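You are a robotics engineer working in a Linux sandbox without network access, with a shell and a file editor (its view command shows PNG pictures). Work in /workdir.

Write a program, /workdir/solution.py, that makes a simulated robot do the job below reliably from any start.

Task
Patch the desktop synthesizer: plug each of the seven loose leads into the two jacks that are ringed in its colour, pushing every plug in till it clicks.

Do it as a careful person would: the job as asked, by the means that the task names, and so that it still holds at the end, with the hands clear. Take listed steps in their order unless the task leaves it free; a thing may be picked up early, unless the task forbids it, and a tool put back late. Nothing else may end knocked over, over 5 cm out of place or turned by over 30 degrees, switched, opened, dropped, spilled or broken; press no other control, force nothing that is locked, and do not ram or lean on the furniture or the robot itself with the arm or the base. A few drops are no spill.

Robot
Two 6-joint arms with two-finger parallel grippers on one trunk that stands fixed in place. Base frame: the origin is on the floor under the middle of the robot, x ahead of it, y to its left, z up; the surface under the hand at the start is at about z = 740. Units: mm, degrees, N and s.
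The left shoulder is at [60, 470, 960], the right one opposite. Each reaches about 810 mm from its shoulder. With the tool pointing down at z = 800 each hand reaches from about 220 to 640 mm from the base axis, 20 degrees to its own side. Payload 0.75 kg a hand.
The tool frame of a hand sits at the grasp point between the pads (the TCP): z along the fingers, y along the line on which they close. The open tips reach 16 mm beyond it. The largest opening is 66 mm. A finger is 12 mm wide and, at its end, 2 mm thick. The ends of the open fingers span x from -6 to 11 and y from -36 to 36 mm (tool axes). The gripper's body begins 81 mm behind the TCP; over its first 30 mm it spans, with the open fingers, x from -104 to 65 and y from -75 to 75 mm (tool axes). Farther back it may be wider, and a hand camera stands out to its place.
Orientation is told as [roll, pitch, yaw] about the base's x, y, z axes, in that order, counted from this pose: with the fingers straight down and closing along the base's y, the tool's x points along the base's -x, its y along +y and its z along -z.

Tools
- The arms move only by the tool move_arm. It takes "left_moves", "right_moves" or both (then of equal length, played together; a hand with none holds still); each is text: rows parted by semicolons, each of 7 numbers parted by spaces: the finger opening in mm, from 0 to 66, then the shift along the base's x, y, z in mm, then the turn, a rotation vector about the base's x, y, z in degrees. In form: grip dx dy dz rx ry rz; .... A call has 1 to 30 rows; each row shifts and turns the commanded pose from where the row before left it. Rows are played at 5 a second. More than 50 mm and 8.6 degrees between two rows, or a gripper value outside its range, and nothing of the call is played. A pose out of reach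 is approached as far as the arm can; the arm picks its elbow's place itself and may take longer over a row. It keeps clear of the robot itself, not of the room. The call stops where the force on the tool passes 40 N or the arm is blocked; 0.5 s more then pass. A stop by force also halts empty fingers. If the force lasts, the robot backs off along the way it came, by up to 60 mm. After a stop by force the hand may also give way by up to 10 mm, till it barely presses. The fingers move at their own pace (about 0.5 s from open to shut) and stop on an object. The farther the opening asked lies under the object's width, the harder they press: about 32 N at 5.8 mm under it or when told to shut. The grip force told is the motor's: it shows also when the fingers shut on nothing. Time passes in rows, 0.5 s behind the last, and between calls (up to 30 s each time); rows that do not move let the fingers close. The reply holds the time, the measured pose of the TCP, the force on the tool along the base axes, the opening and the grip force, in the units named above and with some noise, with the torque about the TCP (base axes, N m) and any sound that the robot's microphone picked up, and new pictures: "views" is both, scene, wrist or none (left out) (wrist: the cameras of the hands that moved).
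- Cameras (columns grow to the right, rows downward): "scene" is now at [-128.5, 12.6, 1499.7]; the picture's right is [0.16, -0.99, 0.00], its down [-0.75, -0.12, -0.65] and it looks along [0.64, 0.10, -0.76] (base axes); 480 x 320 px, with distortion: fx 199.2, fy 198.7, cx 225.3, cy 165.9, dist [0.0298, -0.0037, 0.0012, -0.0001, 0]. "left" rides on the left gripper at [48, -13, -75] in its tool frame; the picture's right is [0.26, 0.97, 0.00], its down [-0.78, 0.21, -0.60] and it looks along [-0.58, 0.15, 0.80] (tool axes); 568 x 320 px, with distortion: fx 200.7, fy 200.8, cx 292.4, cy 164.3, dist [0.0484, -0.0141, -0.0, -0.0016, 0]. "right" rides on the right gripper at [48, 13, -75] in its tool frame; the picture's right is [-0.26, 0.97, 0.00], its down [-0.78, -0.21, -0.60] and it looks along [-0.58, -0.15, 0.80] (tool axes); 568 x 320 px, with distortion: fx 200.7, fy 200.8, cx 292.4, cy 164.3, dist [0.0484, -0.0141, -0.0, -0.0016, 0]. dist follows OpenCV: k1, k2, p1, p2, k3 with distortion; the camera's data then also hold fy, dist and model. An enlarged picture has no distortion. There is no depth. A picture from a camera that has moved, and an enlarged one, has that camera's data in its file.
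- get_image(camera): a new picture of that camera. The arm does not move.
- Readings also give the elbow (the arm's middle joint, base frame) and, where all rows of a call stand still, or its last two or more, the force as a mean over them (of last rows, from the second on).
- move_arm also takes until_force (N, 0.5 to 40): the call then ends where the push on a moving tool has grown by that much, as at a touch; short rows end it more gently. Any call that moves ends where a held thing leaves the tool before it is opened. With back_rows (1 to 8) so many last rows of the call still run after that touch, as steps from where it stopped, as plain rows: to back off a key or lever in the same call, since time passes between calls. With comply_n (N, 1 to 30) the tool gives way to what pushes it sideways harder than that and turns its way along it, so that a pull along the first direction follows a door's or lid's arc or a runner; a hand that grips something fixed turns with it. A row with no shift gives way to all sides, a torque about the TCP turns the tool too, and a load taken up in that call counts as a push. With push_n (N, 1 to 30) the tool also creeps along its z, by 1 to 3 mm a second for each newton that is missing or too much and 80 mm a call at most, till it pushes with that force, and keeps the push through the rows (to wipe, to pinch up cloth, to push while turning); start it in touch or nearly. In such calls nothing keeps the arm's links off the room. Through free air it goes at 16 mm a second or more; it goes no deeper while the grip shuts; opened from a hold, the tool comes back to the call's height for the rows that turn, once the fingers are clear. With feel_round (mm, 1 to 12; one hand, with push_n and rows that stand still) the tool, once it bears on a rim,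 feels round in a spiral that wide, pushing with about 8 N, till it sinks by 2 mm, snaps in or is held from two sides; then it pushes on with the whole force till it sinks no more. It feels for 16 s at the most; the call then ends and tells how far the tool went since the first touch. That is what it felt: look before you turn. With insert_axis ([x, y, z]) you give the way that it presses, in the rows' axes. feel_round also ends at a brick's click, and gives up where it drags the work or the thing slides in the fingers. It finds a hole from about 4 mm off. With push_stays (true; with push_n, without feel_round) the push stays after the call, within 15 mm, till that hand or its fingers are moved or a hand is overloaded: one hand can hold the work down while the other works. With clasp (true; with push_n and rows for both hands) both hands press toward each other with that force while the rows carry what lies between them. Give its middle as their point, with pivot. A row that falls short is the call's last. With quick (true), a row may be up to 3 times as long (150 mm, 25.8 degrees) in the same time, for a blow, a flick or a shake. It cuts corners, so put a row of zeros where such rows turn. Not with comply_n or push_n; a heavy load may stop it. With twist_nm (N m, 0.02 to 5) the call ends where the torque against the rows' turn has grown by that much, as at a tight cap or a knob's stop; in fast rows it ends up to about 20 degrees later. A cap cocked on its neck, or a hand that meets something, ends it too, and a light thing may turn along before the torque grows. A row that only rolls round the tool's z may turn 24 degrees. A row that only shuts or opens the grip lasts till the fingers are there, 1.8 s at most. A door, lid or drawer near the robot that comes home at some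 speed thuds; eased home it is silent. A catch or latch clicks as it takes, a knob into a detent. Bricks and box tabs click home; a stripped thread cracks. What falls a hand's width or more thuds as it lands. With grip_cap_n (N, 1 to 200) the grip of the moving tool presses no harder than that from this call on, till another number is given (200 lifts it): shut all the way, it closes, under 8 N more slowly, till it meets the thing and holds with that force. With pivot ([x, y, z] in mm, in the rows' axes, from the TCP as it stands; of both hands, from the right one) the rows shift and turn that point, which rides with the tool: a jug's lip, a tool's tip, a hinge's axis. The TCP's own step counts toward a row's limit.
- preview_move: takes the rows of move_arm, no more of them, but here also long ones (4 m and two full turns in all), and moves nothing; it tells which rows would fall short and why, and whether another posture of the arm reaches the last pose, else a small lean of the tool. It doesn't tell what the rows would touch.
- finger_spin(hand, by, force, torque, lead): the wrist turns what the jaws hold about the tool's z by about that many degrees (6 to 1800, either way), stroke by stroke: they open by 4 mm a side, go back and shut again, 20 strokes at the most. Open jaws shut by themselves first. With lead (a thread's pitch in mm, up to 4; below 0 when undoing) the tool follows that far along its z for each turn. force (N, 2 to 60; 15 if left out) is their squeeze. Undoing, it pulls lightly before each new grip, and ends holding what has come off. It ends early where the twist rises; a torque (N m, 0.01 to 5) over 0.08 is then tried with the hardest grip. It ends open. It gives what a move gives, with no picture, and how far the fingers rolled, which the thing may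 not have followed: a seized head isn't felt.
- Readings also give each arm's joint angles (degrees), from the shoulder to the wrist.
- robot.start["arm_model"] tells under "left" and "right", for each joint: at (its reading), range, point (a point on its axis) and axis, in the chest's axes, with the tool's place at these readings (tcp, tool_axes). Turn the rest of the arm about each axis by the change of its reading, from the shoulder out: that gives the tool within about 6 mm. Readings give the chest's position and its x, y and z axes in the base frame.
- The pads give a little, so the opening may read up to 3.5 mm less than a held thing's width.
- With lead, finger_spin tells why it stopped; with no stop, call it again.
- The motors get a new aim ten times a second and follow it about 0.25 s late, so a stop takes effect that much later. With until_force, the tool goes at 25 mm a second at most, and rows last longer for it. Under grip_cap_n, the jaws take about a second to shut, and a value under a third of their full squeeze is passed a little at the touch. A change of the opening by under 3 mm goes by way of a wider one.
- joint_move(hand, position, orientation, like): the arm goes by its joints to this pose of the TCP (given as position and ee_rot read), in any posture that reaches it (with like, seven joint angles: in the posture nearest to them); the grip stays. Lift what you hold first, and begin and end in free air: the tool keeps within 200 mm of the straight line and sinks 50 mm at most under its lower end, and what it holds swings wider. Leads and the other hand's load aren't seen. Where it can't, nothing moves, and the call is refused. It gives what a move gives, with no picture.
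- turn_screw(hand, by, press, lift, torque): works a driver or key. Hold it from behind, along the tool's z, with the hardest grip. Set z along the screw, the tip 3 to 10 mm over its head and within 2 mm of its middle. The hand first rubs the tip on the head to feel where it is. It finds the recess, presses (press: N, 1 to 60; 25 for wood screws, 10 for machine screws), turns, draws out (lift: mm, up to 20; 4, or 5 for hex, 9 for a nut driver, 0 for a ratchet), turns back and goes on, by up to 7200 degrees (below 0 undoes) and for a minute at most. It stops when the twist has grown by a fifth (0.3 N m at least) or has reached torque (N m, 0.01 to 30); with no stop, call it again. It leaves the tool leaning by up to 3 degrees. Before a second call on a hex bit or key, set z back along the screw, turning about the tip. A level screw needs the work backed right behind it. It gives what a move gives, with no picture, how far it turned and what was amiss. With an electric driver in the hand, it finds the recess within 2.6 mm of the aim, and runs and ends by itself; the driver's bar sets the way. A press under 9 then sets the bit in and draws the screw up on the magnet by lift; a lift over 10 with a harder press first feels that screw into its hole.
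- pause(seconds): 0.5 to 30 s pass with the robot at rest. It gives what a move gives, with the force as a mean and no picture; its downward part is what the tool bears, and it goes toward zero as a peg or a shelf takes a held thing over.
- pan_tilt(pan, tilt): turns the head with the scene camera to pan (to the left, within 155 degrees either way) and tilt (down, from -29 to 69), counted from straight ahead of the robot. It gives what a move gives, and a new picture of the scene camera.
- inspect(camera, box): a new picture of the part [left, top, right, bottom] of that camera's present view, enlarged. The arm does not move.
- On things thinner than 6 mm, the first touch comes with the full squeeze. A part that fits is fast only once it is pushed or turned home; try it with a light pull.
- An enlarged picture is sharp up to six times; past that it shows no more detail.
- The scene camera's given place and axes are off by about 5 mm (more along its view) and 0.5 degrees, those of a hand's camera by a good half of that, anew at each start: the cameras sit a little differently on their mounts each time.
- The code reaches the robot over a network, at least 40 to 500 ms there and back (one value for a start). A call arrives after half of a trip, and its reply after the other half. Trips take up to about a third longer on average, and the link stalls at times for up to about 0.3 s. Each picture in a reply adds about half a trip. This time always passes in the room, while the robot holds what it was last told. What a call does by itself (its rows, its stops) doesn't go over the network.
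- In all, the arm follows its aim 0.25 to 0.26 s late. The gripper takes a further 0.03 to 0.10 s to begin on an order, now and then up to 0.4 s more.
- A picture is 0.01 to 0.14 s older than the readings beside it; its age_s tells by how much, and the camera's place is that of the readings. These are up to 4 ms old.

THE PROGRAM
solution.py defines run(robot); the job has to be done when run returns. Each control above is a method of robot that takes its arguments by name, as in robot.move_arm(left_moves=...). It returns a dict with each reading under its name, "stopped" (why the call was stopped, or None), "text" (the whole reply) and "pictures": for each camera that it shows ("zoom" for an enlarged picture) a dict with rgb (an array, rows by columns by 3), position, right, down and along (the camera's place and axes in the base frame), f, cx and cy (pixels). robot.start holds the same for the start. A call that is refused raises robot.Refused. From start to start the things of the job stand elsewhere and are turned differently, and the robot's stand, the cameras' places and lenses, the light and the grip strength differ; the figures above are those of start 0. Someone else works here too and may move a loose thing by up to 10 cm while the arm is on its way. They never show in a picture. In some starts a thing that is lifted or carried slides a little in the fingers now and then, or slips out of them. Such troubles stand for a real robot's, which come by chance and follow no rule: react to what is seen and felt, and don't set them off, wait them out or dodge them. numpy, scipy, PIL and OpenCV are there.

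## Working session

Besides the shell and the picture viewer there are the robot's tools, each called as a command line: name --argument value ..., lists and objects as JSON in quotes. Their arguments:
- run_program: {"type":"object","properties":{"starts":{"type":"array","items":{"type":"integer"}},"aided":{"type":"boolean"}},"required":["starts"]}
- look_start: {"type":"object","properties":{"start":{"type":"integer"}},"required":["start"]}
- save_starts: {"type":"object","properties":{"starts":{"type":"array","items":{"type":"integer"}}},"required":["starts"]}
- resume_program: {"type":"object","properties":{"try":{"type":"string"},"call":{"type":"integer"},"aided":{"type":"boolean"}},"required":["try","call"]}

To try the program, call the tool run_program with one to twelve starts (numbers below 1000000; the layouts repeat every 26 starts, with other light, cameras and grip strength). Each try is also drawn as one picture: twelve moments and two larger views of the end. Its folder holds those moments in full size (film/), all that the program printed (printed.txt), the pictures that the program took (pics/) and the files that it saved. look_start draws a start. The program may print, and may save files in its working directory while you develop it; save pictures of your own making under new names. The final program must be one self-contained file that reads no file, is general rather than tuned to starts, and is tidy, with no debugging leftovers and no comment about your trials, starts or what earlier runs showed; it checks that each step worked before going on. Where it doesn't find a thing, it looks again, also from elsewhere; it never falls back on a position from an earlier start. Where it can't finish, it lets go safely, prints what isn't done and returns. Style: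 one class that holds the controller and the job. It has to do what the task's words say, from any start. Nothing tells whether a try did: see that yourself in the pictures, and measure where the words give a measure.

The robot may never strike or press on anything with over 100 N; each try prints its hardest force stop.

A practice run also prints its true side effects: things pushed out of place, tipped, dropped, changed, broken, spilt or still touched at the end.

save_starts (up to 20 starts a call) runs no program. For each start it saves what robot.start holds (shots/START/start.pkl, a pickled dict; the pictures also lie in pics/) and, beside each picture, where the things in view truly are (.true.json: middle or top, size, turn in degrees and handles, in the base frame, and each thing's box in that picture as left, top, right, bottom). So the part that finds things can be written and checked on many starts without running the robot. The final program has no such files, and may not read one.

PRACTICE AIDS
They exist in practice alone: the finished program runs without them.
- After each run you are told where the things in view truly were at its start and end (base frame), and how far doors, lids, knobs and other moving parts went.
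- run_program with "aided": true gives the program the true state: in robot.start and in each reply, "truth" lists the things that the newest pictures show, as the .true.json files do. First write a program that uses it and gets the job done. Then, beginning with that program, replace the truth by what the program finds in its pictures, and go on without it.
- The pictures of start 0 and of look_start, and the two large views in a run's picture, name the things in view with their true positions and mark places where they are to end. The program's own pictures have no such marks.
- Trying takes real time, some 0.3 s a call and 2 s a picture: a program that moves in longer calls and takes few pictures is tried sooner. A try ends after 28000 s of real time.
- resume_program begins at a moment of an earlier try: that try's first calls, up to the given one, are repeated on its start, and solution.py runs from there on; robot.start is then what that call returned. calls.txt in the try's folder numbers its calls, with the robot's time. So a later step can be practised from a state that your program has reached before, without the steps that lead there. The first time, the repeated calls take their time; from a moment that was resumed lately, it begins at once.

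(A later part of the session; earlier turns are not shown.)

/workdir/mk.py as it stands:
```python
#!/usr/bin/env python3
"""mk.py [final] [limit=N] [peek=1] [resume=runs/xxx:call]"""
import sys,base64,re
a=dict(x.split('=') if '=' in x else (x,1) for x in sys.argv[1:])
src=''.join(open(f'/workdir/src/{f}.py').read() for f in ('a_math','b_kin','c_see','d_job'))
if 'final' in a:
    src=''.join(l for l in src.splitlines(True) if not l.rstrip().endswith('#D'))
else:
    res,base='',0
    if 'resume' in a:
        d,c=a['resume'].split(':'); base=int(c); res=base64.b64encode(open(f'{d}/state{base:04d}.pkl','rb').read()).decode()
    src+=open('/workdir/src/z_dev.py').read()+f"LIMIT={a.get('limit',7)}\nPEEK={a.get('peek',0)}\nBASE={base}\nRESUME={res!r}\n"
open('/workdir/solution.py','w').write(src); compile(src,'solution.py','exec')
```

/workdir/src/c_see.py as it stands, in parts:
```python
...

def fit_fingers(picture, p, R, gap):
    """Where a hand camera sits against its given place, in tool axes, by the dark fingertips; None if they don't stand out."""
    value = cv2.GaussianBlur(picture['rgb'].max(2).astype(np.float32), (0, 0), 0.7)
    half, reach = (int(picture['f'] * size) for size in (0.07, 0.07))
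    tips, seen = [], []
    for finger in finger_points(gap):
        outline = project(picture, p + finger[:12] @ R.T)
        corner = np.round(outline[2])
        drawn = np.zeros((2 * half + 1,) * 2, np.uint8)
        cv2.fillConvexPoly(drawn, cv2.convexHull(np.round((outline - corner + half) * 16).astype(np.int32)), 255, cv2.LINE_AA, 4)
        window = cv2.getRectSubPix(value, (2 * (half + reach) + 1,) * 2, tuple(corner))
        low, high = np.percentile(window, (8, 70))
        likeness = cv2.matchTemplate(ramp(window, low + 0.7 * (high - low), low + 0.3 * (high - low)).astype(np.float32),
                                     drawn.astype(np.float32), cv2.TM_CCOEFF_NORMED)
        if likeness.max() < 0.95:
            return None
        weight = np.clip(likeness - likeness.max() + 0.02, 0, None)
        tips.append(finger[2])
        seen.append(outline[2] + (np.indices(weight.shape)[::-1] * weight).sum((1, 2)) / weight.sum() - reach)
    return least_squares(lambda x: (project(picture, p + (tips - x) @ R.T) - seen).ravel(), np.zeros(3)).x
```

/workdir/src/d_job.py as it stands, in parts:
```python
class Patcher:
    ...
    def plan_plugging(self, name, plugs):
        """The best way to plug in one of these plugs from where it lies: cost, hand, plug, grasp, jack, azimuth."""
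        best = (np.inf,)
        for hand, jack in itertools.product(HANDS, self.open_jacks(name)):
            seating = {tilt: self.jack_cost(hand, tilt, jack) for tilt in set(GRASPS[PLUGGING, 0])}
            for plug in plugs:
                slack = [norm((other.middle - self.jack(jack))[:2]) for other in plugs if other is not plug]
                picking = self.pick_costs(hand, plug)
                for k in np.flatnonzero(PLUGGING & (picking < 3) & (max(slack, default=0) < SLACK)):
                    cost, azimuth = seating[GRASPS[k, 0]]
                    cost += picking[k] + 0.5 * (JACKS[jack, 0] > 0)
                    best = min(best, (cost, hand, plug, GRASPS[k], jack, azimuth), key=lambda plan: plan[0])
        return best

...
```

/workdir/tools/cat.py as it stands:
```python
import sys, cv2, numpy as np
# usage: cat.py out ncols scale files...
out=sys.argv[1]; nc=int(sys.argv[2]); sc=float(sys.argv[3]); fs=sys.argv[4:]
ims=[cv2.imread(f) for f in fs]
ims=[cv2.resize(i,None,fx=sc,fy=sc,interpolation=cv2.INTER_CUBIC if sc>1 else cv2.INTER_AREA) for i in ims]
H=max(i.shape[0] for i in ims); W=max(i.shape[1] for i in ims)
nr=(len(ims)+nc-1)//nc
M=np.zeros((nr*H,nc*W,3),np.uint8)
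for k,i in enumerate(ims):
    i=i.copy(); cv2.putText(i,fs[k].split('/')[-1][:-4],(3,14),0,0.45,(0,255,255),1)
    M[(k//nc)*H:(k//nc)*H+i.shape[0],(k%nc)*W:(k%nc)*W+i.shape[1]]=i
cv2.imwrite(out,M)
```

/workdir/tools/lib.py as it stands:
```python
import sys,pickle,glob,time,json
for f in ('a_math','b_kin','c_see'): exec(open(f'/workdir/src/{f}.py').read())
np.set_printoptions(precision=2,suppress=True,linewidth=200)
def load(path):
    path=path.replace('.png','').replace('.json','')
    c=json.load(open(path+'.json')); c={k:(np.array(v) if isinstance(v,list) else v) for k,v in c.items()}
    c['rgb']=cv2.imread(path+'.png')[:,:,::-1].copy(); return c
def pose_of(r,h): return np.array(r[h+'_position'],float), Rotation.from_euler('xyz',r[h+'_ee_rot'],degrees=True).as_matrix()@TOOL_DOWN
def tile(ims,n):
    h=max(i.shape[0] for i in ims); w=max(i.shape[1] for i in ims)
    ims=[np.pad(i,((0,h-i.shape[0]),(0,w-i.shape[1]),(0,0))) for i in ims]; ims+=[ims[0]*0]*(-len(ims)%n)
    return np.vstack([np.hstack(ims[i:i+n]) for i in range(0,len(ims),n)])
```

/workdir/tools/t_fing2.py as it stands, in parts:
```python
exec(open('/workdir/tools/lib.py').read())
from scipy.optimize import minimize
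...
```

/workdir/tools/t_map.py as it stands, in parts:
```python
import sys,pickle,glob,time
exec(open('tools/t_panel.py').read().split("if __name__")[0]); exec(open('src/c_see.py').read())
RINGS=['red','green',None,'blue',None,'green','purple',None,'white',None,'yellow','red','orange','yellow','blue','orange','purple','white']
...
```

```bash
cd /workdir; sed -i "s/cost += picking\[k\] + 0.5 \* (JACKS\[jack, 0\] > 0)/cost += picking[k] + 0.5 * (JACKS[jack, 0] > 0) + abs(GRASPS[k, 0] - 40) \/ 30/" src/d_job.py; ./mk.py limit=2 peek=1
```

```text
(no output)
```

run_program --starts '[0]'

```text
start 0: the program ran to its end; ended at 292 s after 210 calls; force stops 9, the hardest at 48 N; side effects: none; picture: runs/018_start0/film.png
truly, at the start (base frame, mm): red jack plug middle [489.0, -483.0, 745.0], turned -162.0 degrees; red jack plug middle [479.0, -442.0, 745.0], turned -123.0 degrees; yellow bay lead middle [266.0, 320.0, 727.0]; yellow jack plug middle [347.0, 301.0, 745.0], turned -32.0 degrees; yellow jack plug middle [330.0, 264.0, 745.0], turned 157.0 degrees; green bay lead middle [554.0, -202.0, 743.0]; green jack plug middle [482.0, -256.0, 745.0], turned -172.0 degrees; green jack plug middle [466.0, -219.0, 745.0], turned -166.0 degrees; blue bay lead middle [296.0, -128.0, 744.0]; blue jack plug middle [310.0, -40.0, 745.0], turned 30.0 degrees; blue jack plug middle [347.0, -54.0, 745.0], turned 44.0 degrees; purple bay lead middle [440.0, 190.0, 743.0]; purple jack plug middle [510.0, 245.0, 745.0], turned 2.0 degrees; purple jack plug middle [527.0, 209.0, 745.0], turned 14.0 degrees; orange bay lead middle [300.0, 429.0, 749.0]; orange jack plug middle [386.0, 405.0, 745.0], turned -62.0 degrees
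truly, at the end (base frame, mm): red bay lead middle [565.0, -430.0, 743.0]; red jack plug middle [489.0, -483.0, 745.0], turned -162.0 degrees; red jack plug middle [479.0, -442.0, 745.0], turned -123.0 degrees; yellow bay lead middle [266.0, 320.0, 727.0]; yellow jack plug middle [347.0, 301.0, 745.0], turned -32.0 degrees; yellow jack plug middle [330.0, 264.0, 745.0], turned 157.0 degrees; green bay lead middle [319.0, 53.0, 749.0]; green jack plug middle [327.0, 138.0, 745.0], turned 94.0 degrees; green jack plug middle [377.0, -40.0, 745.0], turned 66.0 degrees; blue bay lead middle [300.0, -132.0, 744.0]; blue jack plug middle [311.0, -40.0, 745.0], turned 39.0 degrees; blue jack plug middle [368.0, -69.0, 745.0], turned 29.0 degrees; purple bay lead middle [440.0, 190.0, 743.0]; purple jack plug middle [510.0, 245.0, 745.0], turned 2.0 degrees; purple jack plug middle [527.0, 209.0, 745.0], turned 14.0 degrees; orange bay lead middle [300.0, 429.0, 749.0]
blue lead: stopped in row 3 (right hand): the force on the tool passed its limit at 47 N (the readings are fro
blue lead: stopped in row 3 (right hand): the force on the tool passed its limit at 42 N (the readings are fro
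blue lead: stopped in row 3 (right hand): the force on the tool passed its limit at 44 N (the readings are fro
blue lead: stopped in row 3 (right hand): the force on the tool passed its limit at 47 N (the readings are fro
blue lead: stopped in row 3 (right hand): the force on the tool passed its limit at 44 N (the readings are fro
blue lead: stopped in row 3 (right hand): the force on the tool passed its limit at 46 N (the readings are fro
green lead: stopped in row 1 (right hand): the force on the tool passed its limit at 40 N (the readings are fr
green lead: stopped in row 1 (right hand): the force on the tool passed its limit at 40 N (the readings are fr
green lead: the plug has not clicked in
green lead: stopped in row 1 (left hand): the force on the tool passed its limit at 48 N (the readings are fro
 208 == end t=291.6 real=430 seated=[]
```

```bash
cd /workdir; cut -c1-250 runs/018_start0/out.txt | sed -n '1,45p'; echo ...; cut -c1-250 runs/018_start0/out.txt | sed -n '/== green/,$p'
```

```text
   5 panel [446. -14. 783.] 7.5 0.43 edge 276.0 {0: 'red', 1: 'green', 3: 'blue', 5: 'green', 6: 'purple', 8: 'white', 10: 'yellow', 11: 'red', 12: 'orange', 13: 'yellow', 14: 'blue', 15: 'orange', 16: 'purple', 17: 'white'}
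  13   seen red [(1.0, array([ 493., -498.,  745.]), -160), (0.91, array([ 483., -456.,  745.]), -152)]
  13   seen orange [(1.0, array([365., 366., 745.]), -30), (1.0, array([384., 401., 745.]), -30)]
  13   seen yellow [(1.0, array([344., 296., 745.]), -21), (0.96, array([328., 260., 745.]), -24)]
  13   seen green [(0.86, array([ 470., -230.,  745.]), -160), (0.81, array([ 486., -267.,  745.]), -156), (0.4, array([657.,  50., 745.]), 170), (0.32, array([610.,   5., 745.]), -154)]
  13   seen blue [(1.0, array([309., -51., 745.]), 70), (1.0, array([347., -65., 745.]), 70)]
  13   seen purple [(0.85, array([526., 200., 745.]), 21), (0.84, array([510., 237., 745.]), 26)]
  13   seen white [(0.92, array([ 409., -407.,  745.]), -166), (0.74, array([ 394., -368.,  745.]), -160), (0.32, array([ 412., -366.,  745.]), -160)]
  13 == blue t=4.7 real=10 seated=[]
  16   seen blue [(1.0, array([308., -51., 745.]), 70), (1.0, array([346., -66., 745.]), 70)]
  16  plugging 0.61 ['right', Plug(middle=array([346.2, -65.7, 745.3]), yaw=70.0), array([ 35., 180.,  12.]), 3, 25.0]
  18     miss [ 0.2 -1.2 -1. ] [ 40.9  27.3 111.3  63.1  28.6 101. ]
  19    spot [346.7 -56.2 733.7] 66.8 misfit 0.04
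  20     miss [-0.5 -1.1 -2.1] [ 45.2  35.5 111.   81.4  21.8  87.3]
  21    spot [343.6 -58.6 732.4] 66.04 misfit 0.05
blue lead: stopped in row 3 (right hand): the force on the tool passed its limit at 47 N (the readings are from after the stop); the commanded pose is now the measured one
  23     miss [6.6 4.8 6. ] [ 43.1  23.6 116.   71.9  23.9  97.3]
  24     miss [2.9 3.5 9.6] [ 43.3  -1.3 119.9  72.7  23.9  97. ]
  25 == blue t=21.9 real=22 seated=[]
  27   seen blue [(1.0, array([309., -50., 745.]), 70), (1.0, array([346., -65., 745.]), 70)]
  27  plugging 0.62 ['right', Plug(middle=array([346.4, -65. , 745.3]), yaw=70.0), array([ 35., 180.,  12.]), 3, 25.0]
  29     miss [-1.6 -0.2 -1.7] [ 41.3  27.4 111.4  63.4  28.4 101. ]
  30    spot [346.7 -56.  733.2] 66.99 misfit 0.04
  31     miss [-0.9  0.1 -1.8] [ 45.3  35.6 110.8  81.3  22.1  87.2]
  32    spot [343.7 -58.8 732.7] 65.9 misfit 0.05
blue lead: stopped in row 3 (right hand): the force on the tool passed its limit at 42 N (the readings are from after the stop); the commanded pose is now the measured one
  34     miss [4.  3.9 4.8] [ 43.2  23.8 116.2  73.2  23.8  96.5]
  35     miss [4.6 3.3 9.1] [ 43.1  -0.8 119.6  74.   23.7  95.8]
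  36 == blue t=36.3 real=32 seated=[]
  38   seen blue [(1.0, array([309., -51., 745.]), 70), (1.0, array([346., -65., 745.]), 70)]
  38  plugging 0.62 ['right', Plug(middle=array([346.4, -65. , 745.3]), yaw=70.0), array([ 35., 180.,  12.]), 3, 25.0]
  40     miss [-1.4  1.   1.4] [ 41.4  27.1 111.1  62.4  28.6 102.1]
  41    spot [346.9 -56.  733.7] 66.97 misfit 0.04
  42     miss [-1.2  0.9 -0.7] [ 45.4  35.4 110.9  82.2  22.   86.8]
  43    spot [343.7 -58.9 733.1] 66.22 misfit 0.05
blue lead: stopped in row 3 (right hand): the force on the tool passed its limit at 44 N (the readings are from after the stop); the commanded pose is now the measured one
  45     miss [4.7 2.3 8.2] [ 43.1  23.  116.5  72.   23.8  96.8]
  46     miss [ 5.1  3.9 11.9] [ 43.1  -1.1 119.1  71.7  24.1  97.5]
  47 == blue t=50.5 real=43 seated=[]
  49   seen blue [(1.0, array([309., -51., 745.]), 70), (1.0, array([346., -65., 745.]), 70)]
  49  plugging 0.62 ['right', Plug(middle=array([346.4, -65. , 745.3]), yaw=70.0), array([ 35., 180.,  12.]), 3, 25.0]
  51     miss [-2.  -1.   0.2] [ 41.3  27.  111.7  63.1  28.3 101.2]
  52    spot [346.9 -55.9 733.4] 66.78 misfit 0.04
  53     miss [ 0.1 -1.1 -1.8] [ 45.1  35.6 110.8  81.4  22.1  87.2]
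  54    spot [343.6 -58.5 733. ] 66.07 misfit 0.05
...
  80 == green t=92.8 real=83 seated=[]
  83   seen green [(0.97, array([ 487., -266.,  745.]), -160), (0.77, array([ 470., -228.,  745.]), -151)]
  83  plugging inf []
  83  laying 0.37 ['right', Plug(middle=array([ 470.2, -228.3,  745.3]), yaw=-150.8727613350783), array([-15.,   0.,  12.]), Plug(middle=array([ 363.5, -145.9,  745.3]), yaw=-62.5), array([324.4, 151.5, 745.3])]
  85     miss [ 0.5 -0.7 -0.6] [  36.5   30.7   96.4  -20.6   40.9 -160.1]
  86    spot [ 465.  -210.8  735.7] -154.43 misfit 0.06
  87     miss [-1.1 -1.2 -1.2] [  38.9   37.1   97.5  -25.5   35.8 -148.9]
  88    spot [ 462.1 -213.2  733.5] -154.09 misfit 0.08
  89     miss [ 4.1  4.5 19.3] [  39.2   37.1   99.4  -28.9   33.1 -145.4]
  89    offset [ -8.1  15.2 -11.8] touch [ 3.4  3.8 15.4]
  90    gap 10.0
  91    held [-0.9 -0.9 -0.1] 2.73 misfit 0.18
  92     miss [-3.2  1.7  5.1] [  40.1  -11.6   97.3  -28.9   32.6 -145.5]
  94     miss [1.1 0.5 1.4] [61.4 21.7 59.1 23.6 30.2 83.5]
  95   peek over
  96     miss [ 1.9  0.1 -3.1] [ 41.6  26.3 110.7  24.1  29.9  83.1]
  97     miss [0.6 0.4 6.2] [ 41.5  31.1 111.4  30.2  24.7  76. ]
  99     miss [-0.1 -1.6 -1.3] [ 40.1  20.5 112.6  22.9  33.7  83. ]
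 100     miss [ 3.  -0.7  5.2] [ 39.8  -4.8 115.1  23.1  34.3  83. ]
 101 == green t=128.0 real=139 seated=[]
 103   seen green [(1.0, array([347.,  89., 745.]), 60), (0.61, array([ 367., -160.,  745.]), -63)]
 103  plugging 0.17 ['right', Plug(middle=array([ 366.6, -160.3,  745.3]), yaw=-63.09005052147667), array([ 40., 180.,   0.]), 5, 65.0]
 105     miss [ 1.9  2.5 -2.4] [ 63.   44.8  78.5 -31.8  84.1 -42.8]
 106    spot [ 361.9 -145.   728.6] -59.24 misfit 0.05
 107     miss [ 1.2  0.7 -1.6] [ 63.5  52.   77.4 -33.7  77.5 -41.9]
 108    spot [ 363. -149.  725.] -60.47 misfit 0.08
 109     miss [-1.4  8.9 18.7] [ 63.5  53.7  75.8 -34.6  77.9 -40.6]
 109    offset [ -3.6  11.3 -20.3] touch [-0.6  8.4 14.9]
green lead: stopped in row 1 (right hand): the force on the tool passed its limit at 40 N (the readings are from after the stop); the commanded pose is now the measured one
 112     miss [4.1 3.4 4.4] [ 65.8  48.1  71.  -33.6  86.8 -43.9]
 113     miss [0.8 7.  9.3] [ 66.6  22.6  75.1 -34.2  87.3 -44.3]
 114 == green t=142.9 real=156 seated=[]
 116   seen green [(1.0, array([346.,  88., 745.]), 60), (0.76, array([ 370., -155.,  745.]), -70)]
 116  plugging 0.17 ['right', Plug(middle=array([ 370. , -155.2,  745.3]), yaw=-69.99999999999999), array([ 40., 180.,   0.]), 5, 65.0]
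 118     miss [ 2.8 -2.1 -0.2] [ 61.2  47.7  72.  -28.9  89.4 -40.8]
 119    spot [ 365.9 -142.2  728.1] -60.58 misfit 0.06
 120     miss [ 0.4 -0.2 -1. ] [ 63.1  53.2  74.9 -33.1  79.4 -42. ]
 121    spot [ 367.2 -145.9  723.7] -62.54 misfit 0.08
 122     miss [-4.5  6.3 20. ] [ 63.1  54.6  73.8 -33.6  79.5 -40.1]
 122    offset [ -2.8   9.3 -21.6] touch [-3.7  5.9 16.1]
green lead: stopped in row 1 (right hand): the force on the tool passed its limit at 40 N (the readings are from after the stop); the commanded pose is now the measured one
 125     miss [3.8 5.1 4.5] [ 65.4  49.7  67.9 -32.7  88.7 -43.7]
 126     miss [2.7 5.8 9. ] [ 65.8  23.9  72.8 -33.2  88.8 -44.3]
 127 == green t=158.1 real=172 seated=[]
 129   seen green [(0.95, array([352.,  90., 745.]), 60), (0.84, array([ 376., -144.,  745.]), -60)]
 129  plugging 0.17 ['right', Plug(middle=array([ 376.2, -143.6,  745.3]), yaw=-59.99999999999999), array([ 40., 180.,   0.]), 5, 65.0]
 131     miss [ 1.3 -1.2  0.8] [ 63.2  45.7  75.7 -32.9  84.2 -46. ]
 132    spot [ 372.8 -129.3  725.9] -54.4 misfit 0.05
 133     miss [-0.5  0.2 -0.3] [ 64.1  53.5  74.6 -35.7  77.  -45.4]
 134    spot [ 373.1 -132.6  726.8] -54.88 misfit 0.07
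 135     miss [-4.7  6.4 17.2] [ 64.3  54.4  74.3 -36.7  76.6 -44.1]
 135    offset [ -3.1  11.  -18.5] touch [-3.8  6.  13.3]
 136    gap 10.0
 137    held [ 2.2  0.9 -0.1] -3.92 misfit 0.08
 138     miss [-0.3 -0.1 -2.1] [  40.2   27.3  103.    79.2   24.7 -100.8]
 139    panel [ 1.8  6.5 -3. ] [-0.9 -1.3 -2.3] count 218
 140     miss [-0.6 -1.1 -1.2] [  42.    32.4  103.7   96.    20.4 -116.6]
 141    panel [-2.6 -2.  -1.6] [-1.6 -0.9 -2.2] count 332
 141    held [-0.1 -0.4 -0. ] -4.14 misfit 0.14
 142     miss [-0.6 -0.2 -0.5] [  42.1   33.4  103.8   97.    20.3 -117.8]
 142    tip [-0.7 -0.1  2.5]
 143    felt ['head pan, tilt: [0.0, 52.0]', 'stops so far: 8, the hardest at 47 N'] [-1.3, -8.1, -7.2] [-2.4 -5.6 -8.2] [  41.4   34.4  106.6  111.3   22.7 -133.1]
 144    panel [-1.6 -1.1 -2.3] [-2.1 -0.5 -1.9] count 258
 144    end [-0.6 -4.7 -5.9]
 145     miss [  3.9 -12.7  -9.3] [  41.    32.7  104.6   92.1   19.9 -113.6]
 146    panel [2.2 1.1 2.8] [-1.5 -1.  -2.1] count 306
 146    held [-6.7  1.6 -0. ] -12.53 misfit 0.15
 147     miss [  9.3 -13.6  -3.7] [  40.8   34.1  104.5  100.    19.6 -121.7]
 147    tip [  8.1 -15.1  -1.3]
 148     miss [  9.9 -13.7  -3.4] [  40.7   34.1  104.5  100.2   19.7 -121.5]
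 148    tip [  8.6 -15.1  -1. ]
 149    felt ['stops so far: 8, the hardest at 47 N', 'stopped in row 2 (right hand): it sank and bears again, or is held from two sides; the commanded pose is now the measured one'] [0.3, -6.0, -16.6] [  7.1 -16.3 -20.2] [  39.1   37.5  107.1  119.2
 150    panel [-3.5 -0.2 -3.7] [-2.4 -0.1 -1.8] count 123
 150    end [ 10.8 -16.3 -16.6]
 151     miss [3.9 2.9 5.4] [  42.4   33.2  102.7   93.    20.2 -113.6]
 152    panel [3.6 0.5 3.8] [-1.6 -1.  -2.2] count 338
 152    held [-7.6  2.7 -0.1] -20.56 misfit 0.27
 153     miss [3.6 2.2 9. ] [  42.5   34.4  103.8  103.6   20.2 -124.8]
 153    tip [ 4.5  1.9 12.2]
 154     miss [3.  3.3 9.7] [  42.6   34.4  103.8  104.1   20.4 -124.8]
 154    tip [ 3.9  3.3 12.9]
 155    felt ['head pan, tilt: [0.0, 52.0]', 'stops so far: 8, the hardest at 47 N'] [-1.8, -5.5, -2.8] [ -0.2  -0.8 -14.3] [  41.6   38.2  106.2  120.8   25.7 -143.7]
 156    panel [-3.8 -0.7 -3.6] [-2.3 -0.1 -1.7] count 128
 156    end [  3.9  -0.6 -10.7]
green lead: the plug has not clicked in
 158     miss [  4.4 -15.8 -16.5] [  37.2   26.7  114.5  107.7   23.6 -131.4]
 159     miss [  7.5 -16.3 -14.9] [  37.2    8.7  116.9  107.5   22.9 -131.4]
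 160 == green t=241.7 real=344 seated=[]
 162   seen green [(1.0, array([360.,  87., 745.]), 80), (0.33, array([462., -60., 745.]), 10)]
 170   seen green [(1.0, array([360.,  87., 745.]), 80), (0.4, array([657.,  50., 745.]), 170), (0.32, array([462., -61., 745.]), 11), (0.32, array([610.,   5., 745.]), -153)]
 170  plugging inf []
 170  laying 0.64 ['left', Plug(middle=array([360. ,  86.6, 745.3]), yaw=80.0), array([ 35., 180., -12.]), Plug(middle=array([324.4, 151.5, 745.3]), yaw=97.5), array([ 363.5, -145.9,  745.3])]
 172     miss [-1.1  2.  -0.6] [-66.7  53.2  59.9  27.3  92.4  24.3]
 173    spot [354.1 103.2 735.8] 83.56 misfit 0.04
 174     miss [ 0.6  1.9 -1. ] [-64.3  57.9  61.7  27.1  87.4  20.7]
 175    spot [357.5 102.6 738.1] 83.94 misfit 0.04
 176     miss [-8.9  0.8 13.1] [-64.1  59.9  59.3  27.1  89.   21.5]
 176    offset [-2.5 16.  -7.2] touch [-7.6  1.1  9.4]
 177    gap 9.2
 178    held [ 0.  -0.3 -0.1] 5.23 misfit 0.1
 179     miss [ 1.5  2.7 -1.6] [-64.    9.2  57.   27.6  88.   21. ]
 180     miss [  0.8  -3.9 -14.8] [-70.   26.3  46.4  26.4  55.8  -4.5]
 181   peek over
 182     miss [-2.8  1.1 -1.7] [-61.9  31.3 101.3  26.7  55.4  -5.1]
 183     miss [0.  0.4 4.8] [-61.6  52.5  74.5  21.8  84.2   8.6]
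 185     miss [-0.9  0.9 -4.3] [-63.   48.7  68.3  21.7  94.2  11. ]
 186     miss [-0.3 -0.2 -0.2] [-63.1  23.   72.9  21.9  94.5  11.1]
 187 == green t=273.6 real=402 seated=[]
 189   seen green [(0.89, array([338., 131., 745.]), 100)]
 197   seen green [(0.86, array([338., 130., 745.]), 100), (0.39, array([657.,  50., 745.]), 170), (0.32, array([610.,   5., 745.]), -153)]
 197  plugging inf []
 197  laying 0.52 ['left', Plug(middle=array([338. , 130.3, 745.3]), yaw=100.0), array([-15.,   0.,   0.]), Plug(middle=array([312.5, 150. , 745.3]), yaw=77.5), array([ 363.5, -145.9,  745.3])]
 199     miss [-0.3 -1.8 -0.1] [ -47.4   25.8  104.3  -13.4   37.8 -137.8]
 200    spot [335.6 135.2 739. ] 97.68 misfit 0.05
 201     miss [-1.2  1.  -0.1] [ -46.8   30.   109.7  -17.8   29.3 -129.9]
 202    spot [338.5 136.1 739.8] 97.19 misfit 0.07
 203     miss [-1.1 -2.  11.6] [ -46.2   31.2  110.5  -20.9   27.4 -125.6]
 203    offset [ 0.5  5.8 -5.5] touch [-1.7 -1.2  7.7]
green lead: stopped in row 1 (left hand): the force on the tool passed its limit at 48 N (the readings are from after the stop); the commanded pose is now the measured one
 206     miss [ 7.2 -5.6  6.5] [ -45.6   20.6  109.5  -17.1   38.2 -129.8]
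 207     miss [ 8.1 -4.4 11.6] [ -45.3   -4.7  112.7  -17.6   37.8 -129.2]
 208 == end t=291.6 real=430 seated=[]
```

```bash
cd /workdir; R=runs/018_start0; python3 tools/cat.py tmp/a.png 3 1 $R/v00{19,21,86,88,91}.jpg $R/v01{32,34,37,39,41,44,46,50,52,56}.jpg; grep -c . $R/calls.txt; sed -n '80,104p;136,146p' $R/calls.txt | tr '\n' ';'
```

```text
210
80 92.8 s joint_move;81 92.9 s inspect;82 93.1 s inspect;83 93.3 s inspect;84 96.5 s joint_move;85 98.1 s move_arm;86 98.2 s inspect;87 100.0 s move_arm;88 100.1 s inspect;89 101.5 s move_arm;90 102.9 s move_arm;91 103.0 s inspect;92 106.4 s move_arm;93 113.0 s move_arm;94 115.3 s move_arm;95 115.4 s inspect;96 120.5 s move_arm;97 121.9 s move_arm;98 123.0 s move_arm;99 124.4 s move_arm;100 126.1 s move_arm;101 128.0 s joint_move;102 128.1 s inspect;103 128.3 s inspect;104 130.6 s joint_move;136 167.3 s move_arm;137 167.4 s inspect;138 171.4 s move_arm;139 171.5 s inspect;140 173.5 s move_arm;141 173.6 s inspect;142 175.2 s move_arm;143 192.6 s move_arm;144 192.7 s inspect;145 194.2 s move_arm;146 194.3 s inspect;
```

View /workdir/tmp/a.png

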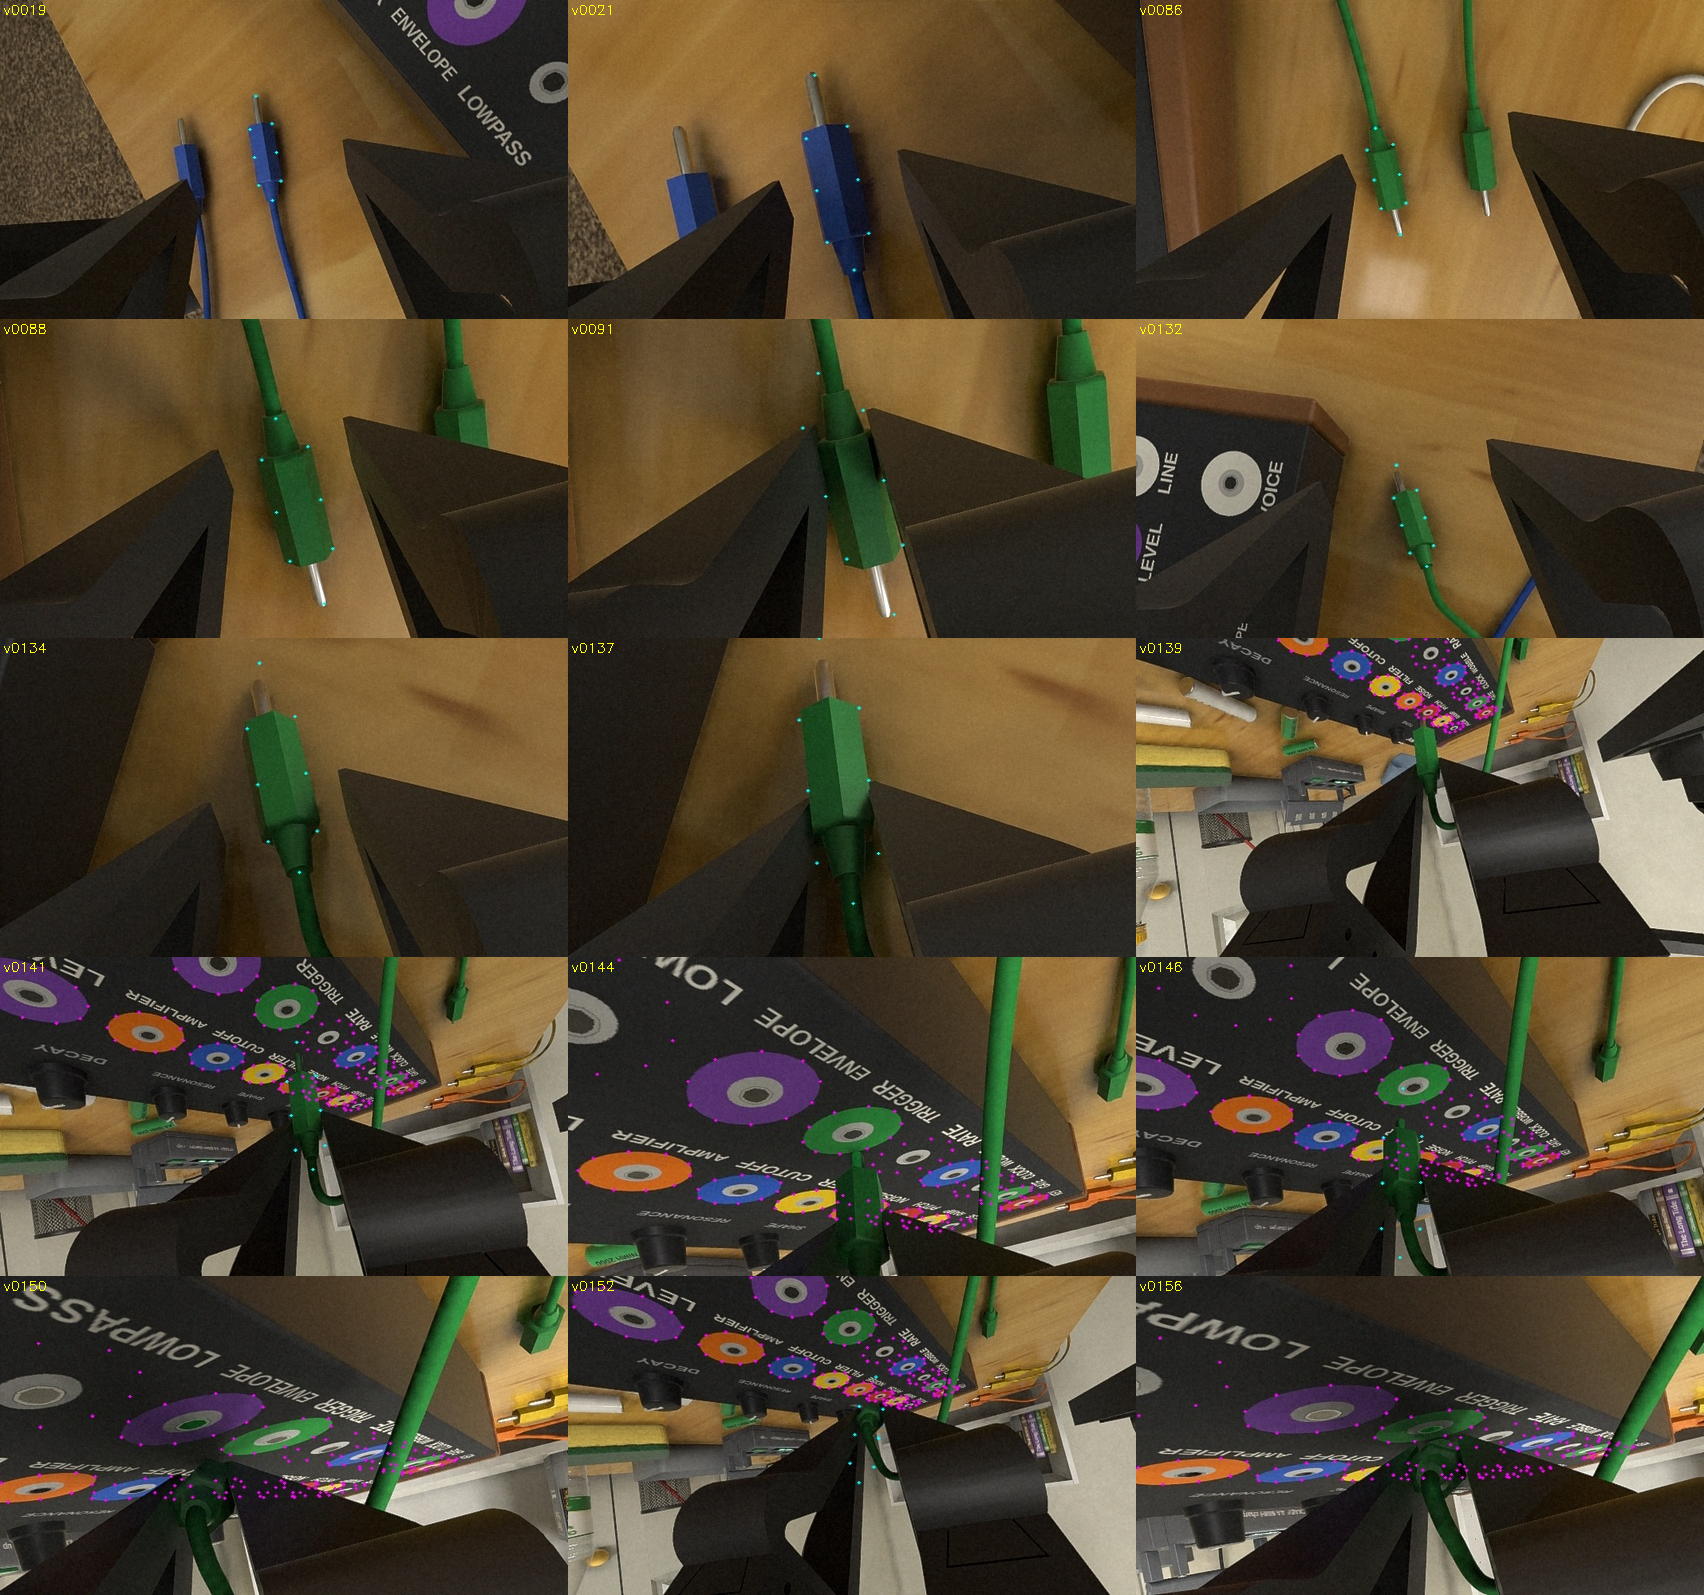

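```bash
cd /workdir; python3 - <<'E'
import json
T=json.load(open('shots/0/pics/000_scene.true.json')) if __import__('os').path.exists('shots/0/pics/000_scene.true.json') else None
for t in (T if isinstance(T,list) else T.get('things',T))[:8]: print(t)
E
cat >> tools/lib.py <<'E'
def notes(run):
    out=[]; f=open(f'/workdir/runs/{run}/notes.pkl','rb')
    while True:
        try: kind,call,k=pickle.load(f)
        except EOFError: return out
        for key in ('picture','side'):
            if key in k: k[key]['rgb']=cv2.imdecode(k[key]['rgb'],1)
        out.append((kind,call,k))
E
cat > tools/t_f3.py <<'E'
exec(open('/workdir/tools/lib.py').read())
src=open('src/c_see.py').read(); src=src[src.index('def fit_fingers'):].replace("        if likeness.max() <","        print(round(likeness.max(),3),end=' '); IM.append(np.hstack([cv2.resize(window/255,(200,200)),cv2.resize(drawn/255,(200,200))]))\n        if likeness.max() < 0*"); IM=[]; exec(src)
for kind,call,k in notes(sys.argv[1]):
    if kind=='spot' and call>45: print(call,k['hand'],k['gap'],end=' '); print(fit_fingers(k['picture'],*k['pose'],k['gap']))
cv2.imwrite('tmp/a.png',tile([np.dstack([i*255]*3).astype(np.uint8) for i in IM[12:28]],4))
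E
python3 tools/t_f3.py 018_start0
```

```text
{'name': 'red jack plug', 'centre': [489.0, -483.0, 745.0], 'size': [10.0, 12.0, 47.0], 'yaw': -162.0, 'tilt': 90, 'foot_top_z': [740.0, 751.0], 'box': [354, 179, 362, 189]}
{'name': 'red jack plug', 'centre': [479.0, -442.0, 745.0], 'size': [10.0, 12.0, 47.0], 'yaw': -123.0, 'tilt': 90, 'foot_top_z': [740.0, 750.0], 'box': [345, 180, 352, 188]}
{'name': 'yellow bay lead', 'centre': [266.0, 320.0, 727.0], 'corners': [[327.0, 310.0, 745.0], [231.0, 352.0, 713.0], [229.0, 340.0, 693.0], [310.0, 274.0, 745.0]], 'top_z': 746.0, 'box': [161, 190, 184, 212]}
{'name': 'yellow jack plug', 'centre': [347.0, 301.0, 745.0], 'size': [10.0, 12.0, 47.0], 'yaw': -32.0, 'tilt': 90, 'foot_top_z': [740.0, 750.0]}
{'name': 'yellow jack plug', 'centre': [330.0, 264.0, 745.0], 'size': [10.0, 12.0, 47.0], 'yaw': 157.0, 'tilt': 90, 'foot_top_z': [740.0, 751.0]}
{'name': 'green bay lead', 'centre': [554.0, -202.0, 743.0], 'corners': [[607.0, -190.0, 742.0], [595.0, -167.0, 742.0], [486.0, -210.0, 745.0], [502.0, -247.0, 745.0]], 'top_z': 745.0, 'box': [284, 157, 302, 176]}
{'name': 'green jack plug', 'centre': [482.0, -256.0, 745.0], 'size': [10.0, 12.0, 47.0], 'yaw': -172.0, 'tilt': 90, 'foot_top_z': [740.0, 750.0]}
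{'name': 'green jack plug', 'centre': [466.0, -219.0, 745.0], 'size': [10.0, 12.0, 47.0], 'yaw': -166.0, 'tilt': 90, 'foot_top_z': [740.0, 750.0]}
52 right 43.6 0.643 0.992 [-0.69  2.01  2.46]
54 right 25.6 0.965 0.926 [ 0.97  0.75 -2.3 ]
63 right 43.9 0.67 0.995 [-0.59  2.06  2.07]
65 right 25.9 0.998 0.771 [-0.03  0.87  1.09]
74 right 43.8 0.623 0.996 [  5.92   0.6  -14.6 ]
76 right 25.8 0.95 0.925 [ 1.15  1.11 -2.26]
86 right 44.2 0.829 0.916 [ 1.29  1.06 -2.16]
88 right 26.2 0.984 0.977 [ 1.79  0.81 -3.57]
106 right 44.2 0.824 0.992 [-1.38  1.76 -4.82]
108 right 26.2 0.974 0.818 [ 2.01  0.92 -4.11]
119 right 43.6 0.883 0.995 [-1.32  1.1  -4.1 ]
121 right 25.6 0.951 0.861 [ 1.65  0.75 -3.68]
132 right 43.6 0.523 0.997 [  6.36  -0.09 -21.63]
134 right 25.6 0.853 0.831 [ 2.66  1.51 -4.08]
173 left 43.9 0.992 0.414 [-6.39 -0.75 16.74]
175 left 25.9 0.995 0.944 [-1.67  0.85 -0.84]
200 left 44.2 0.707 0.992 [-3.19 -0.7  -1.2 ]
202 left 26.2 0.685 0.884 [-4.25  0.35  2.75]
```

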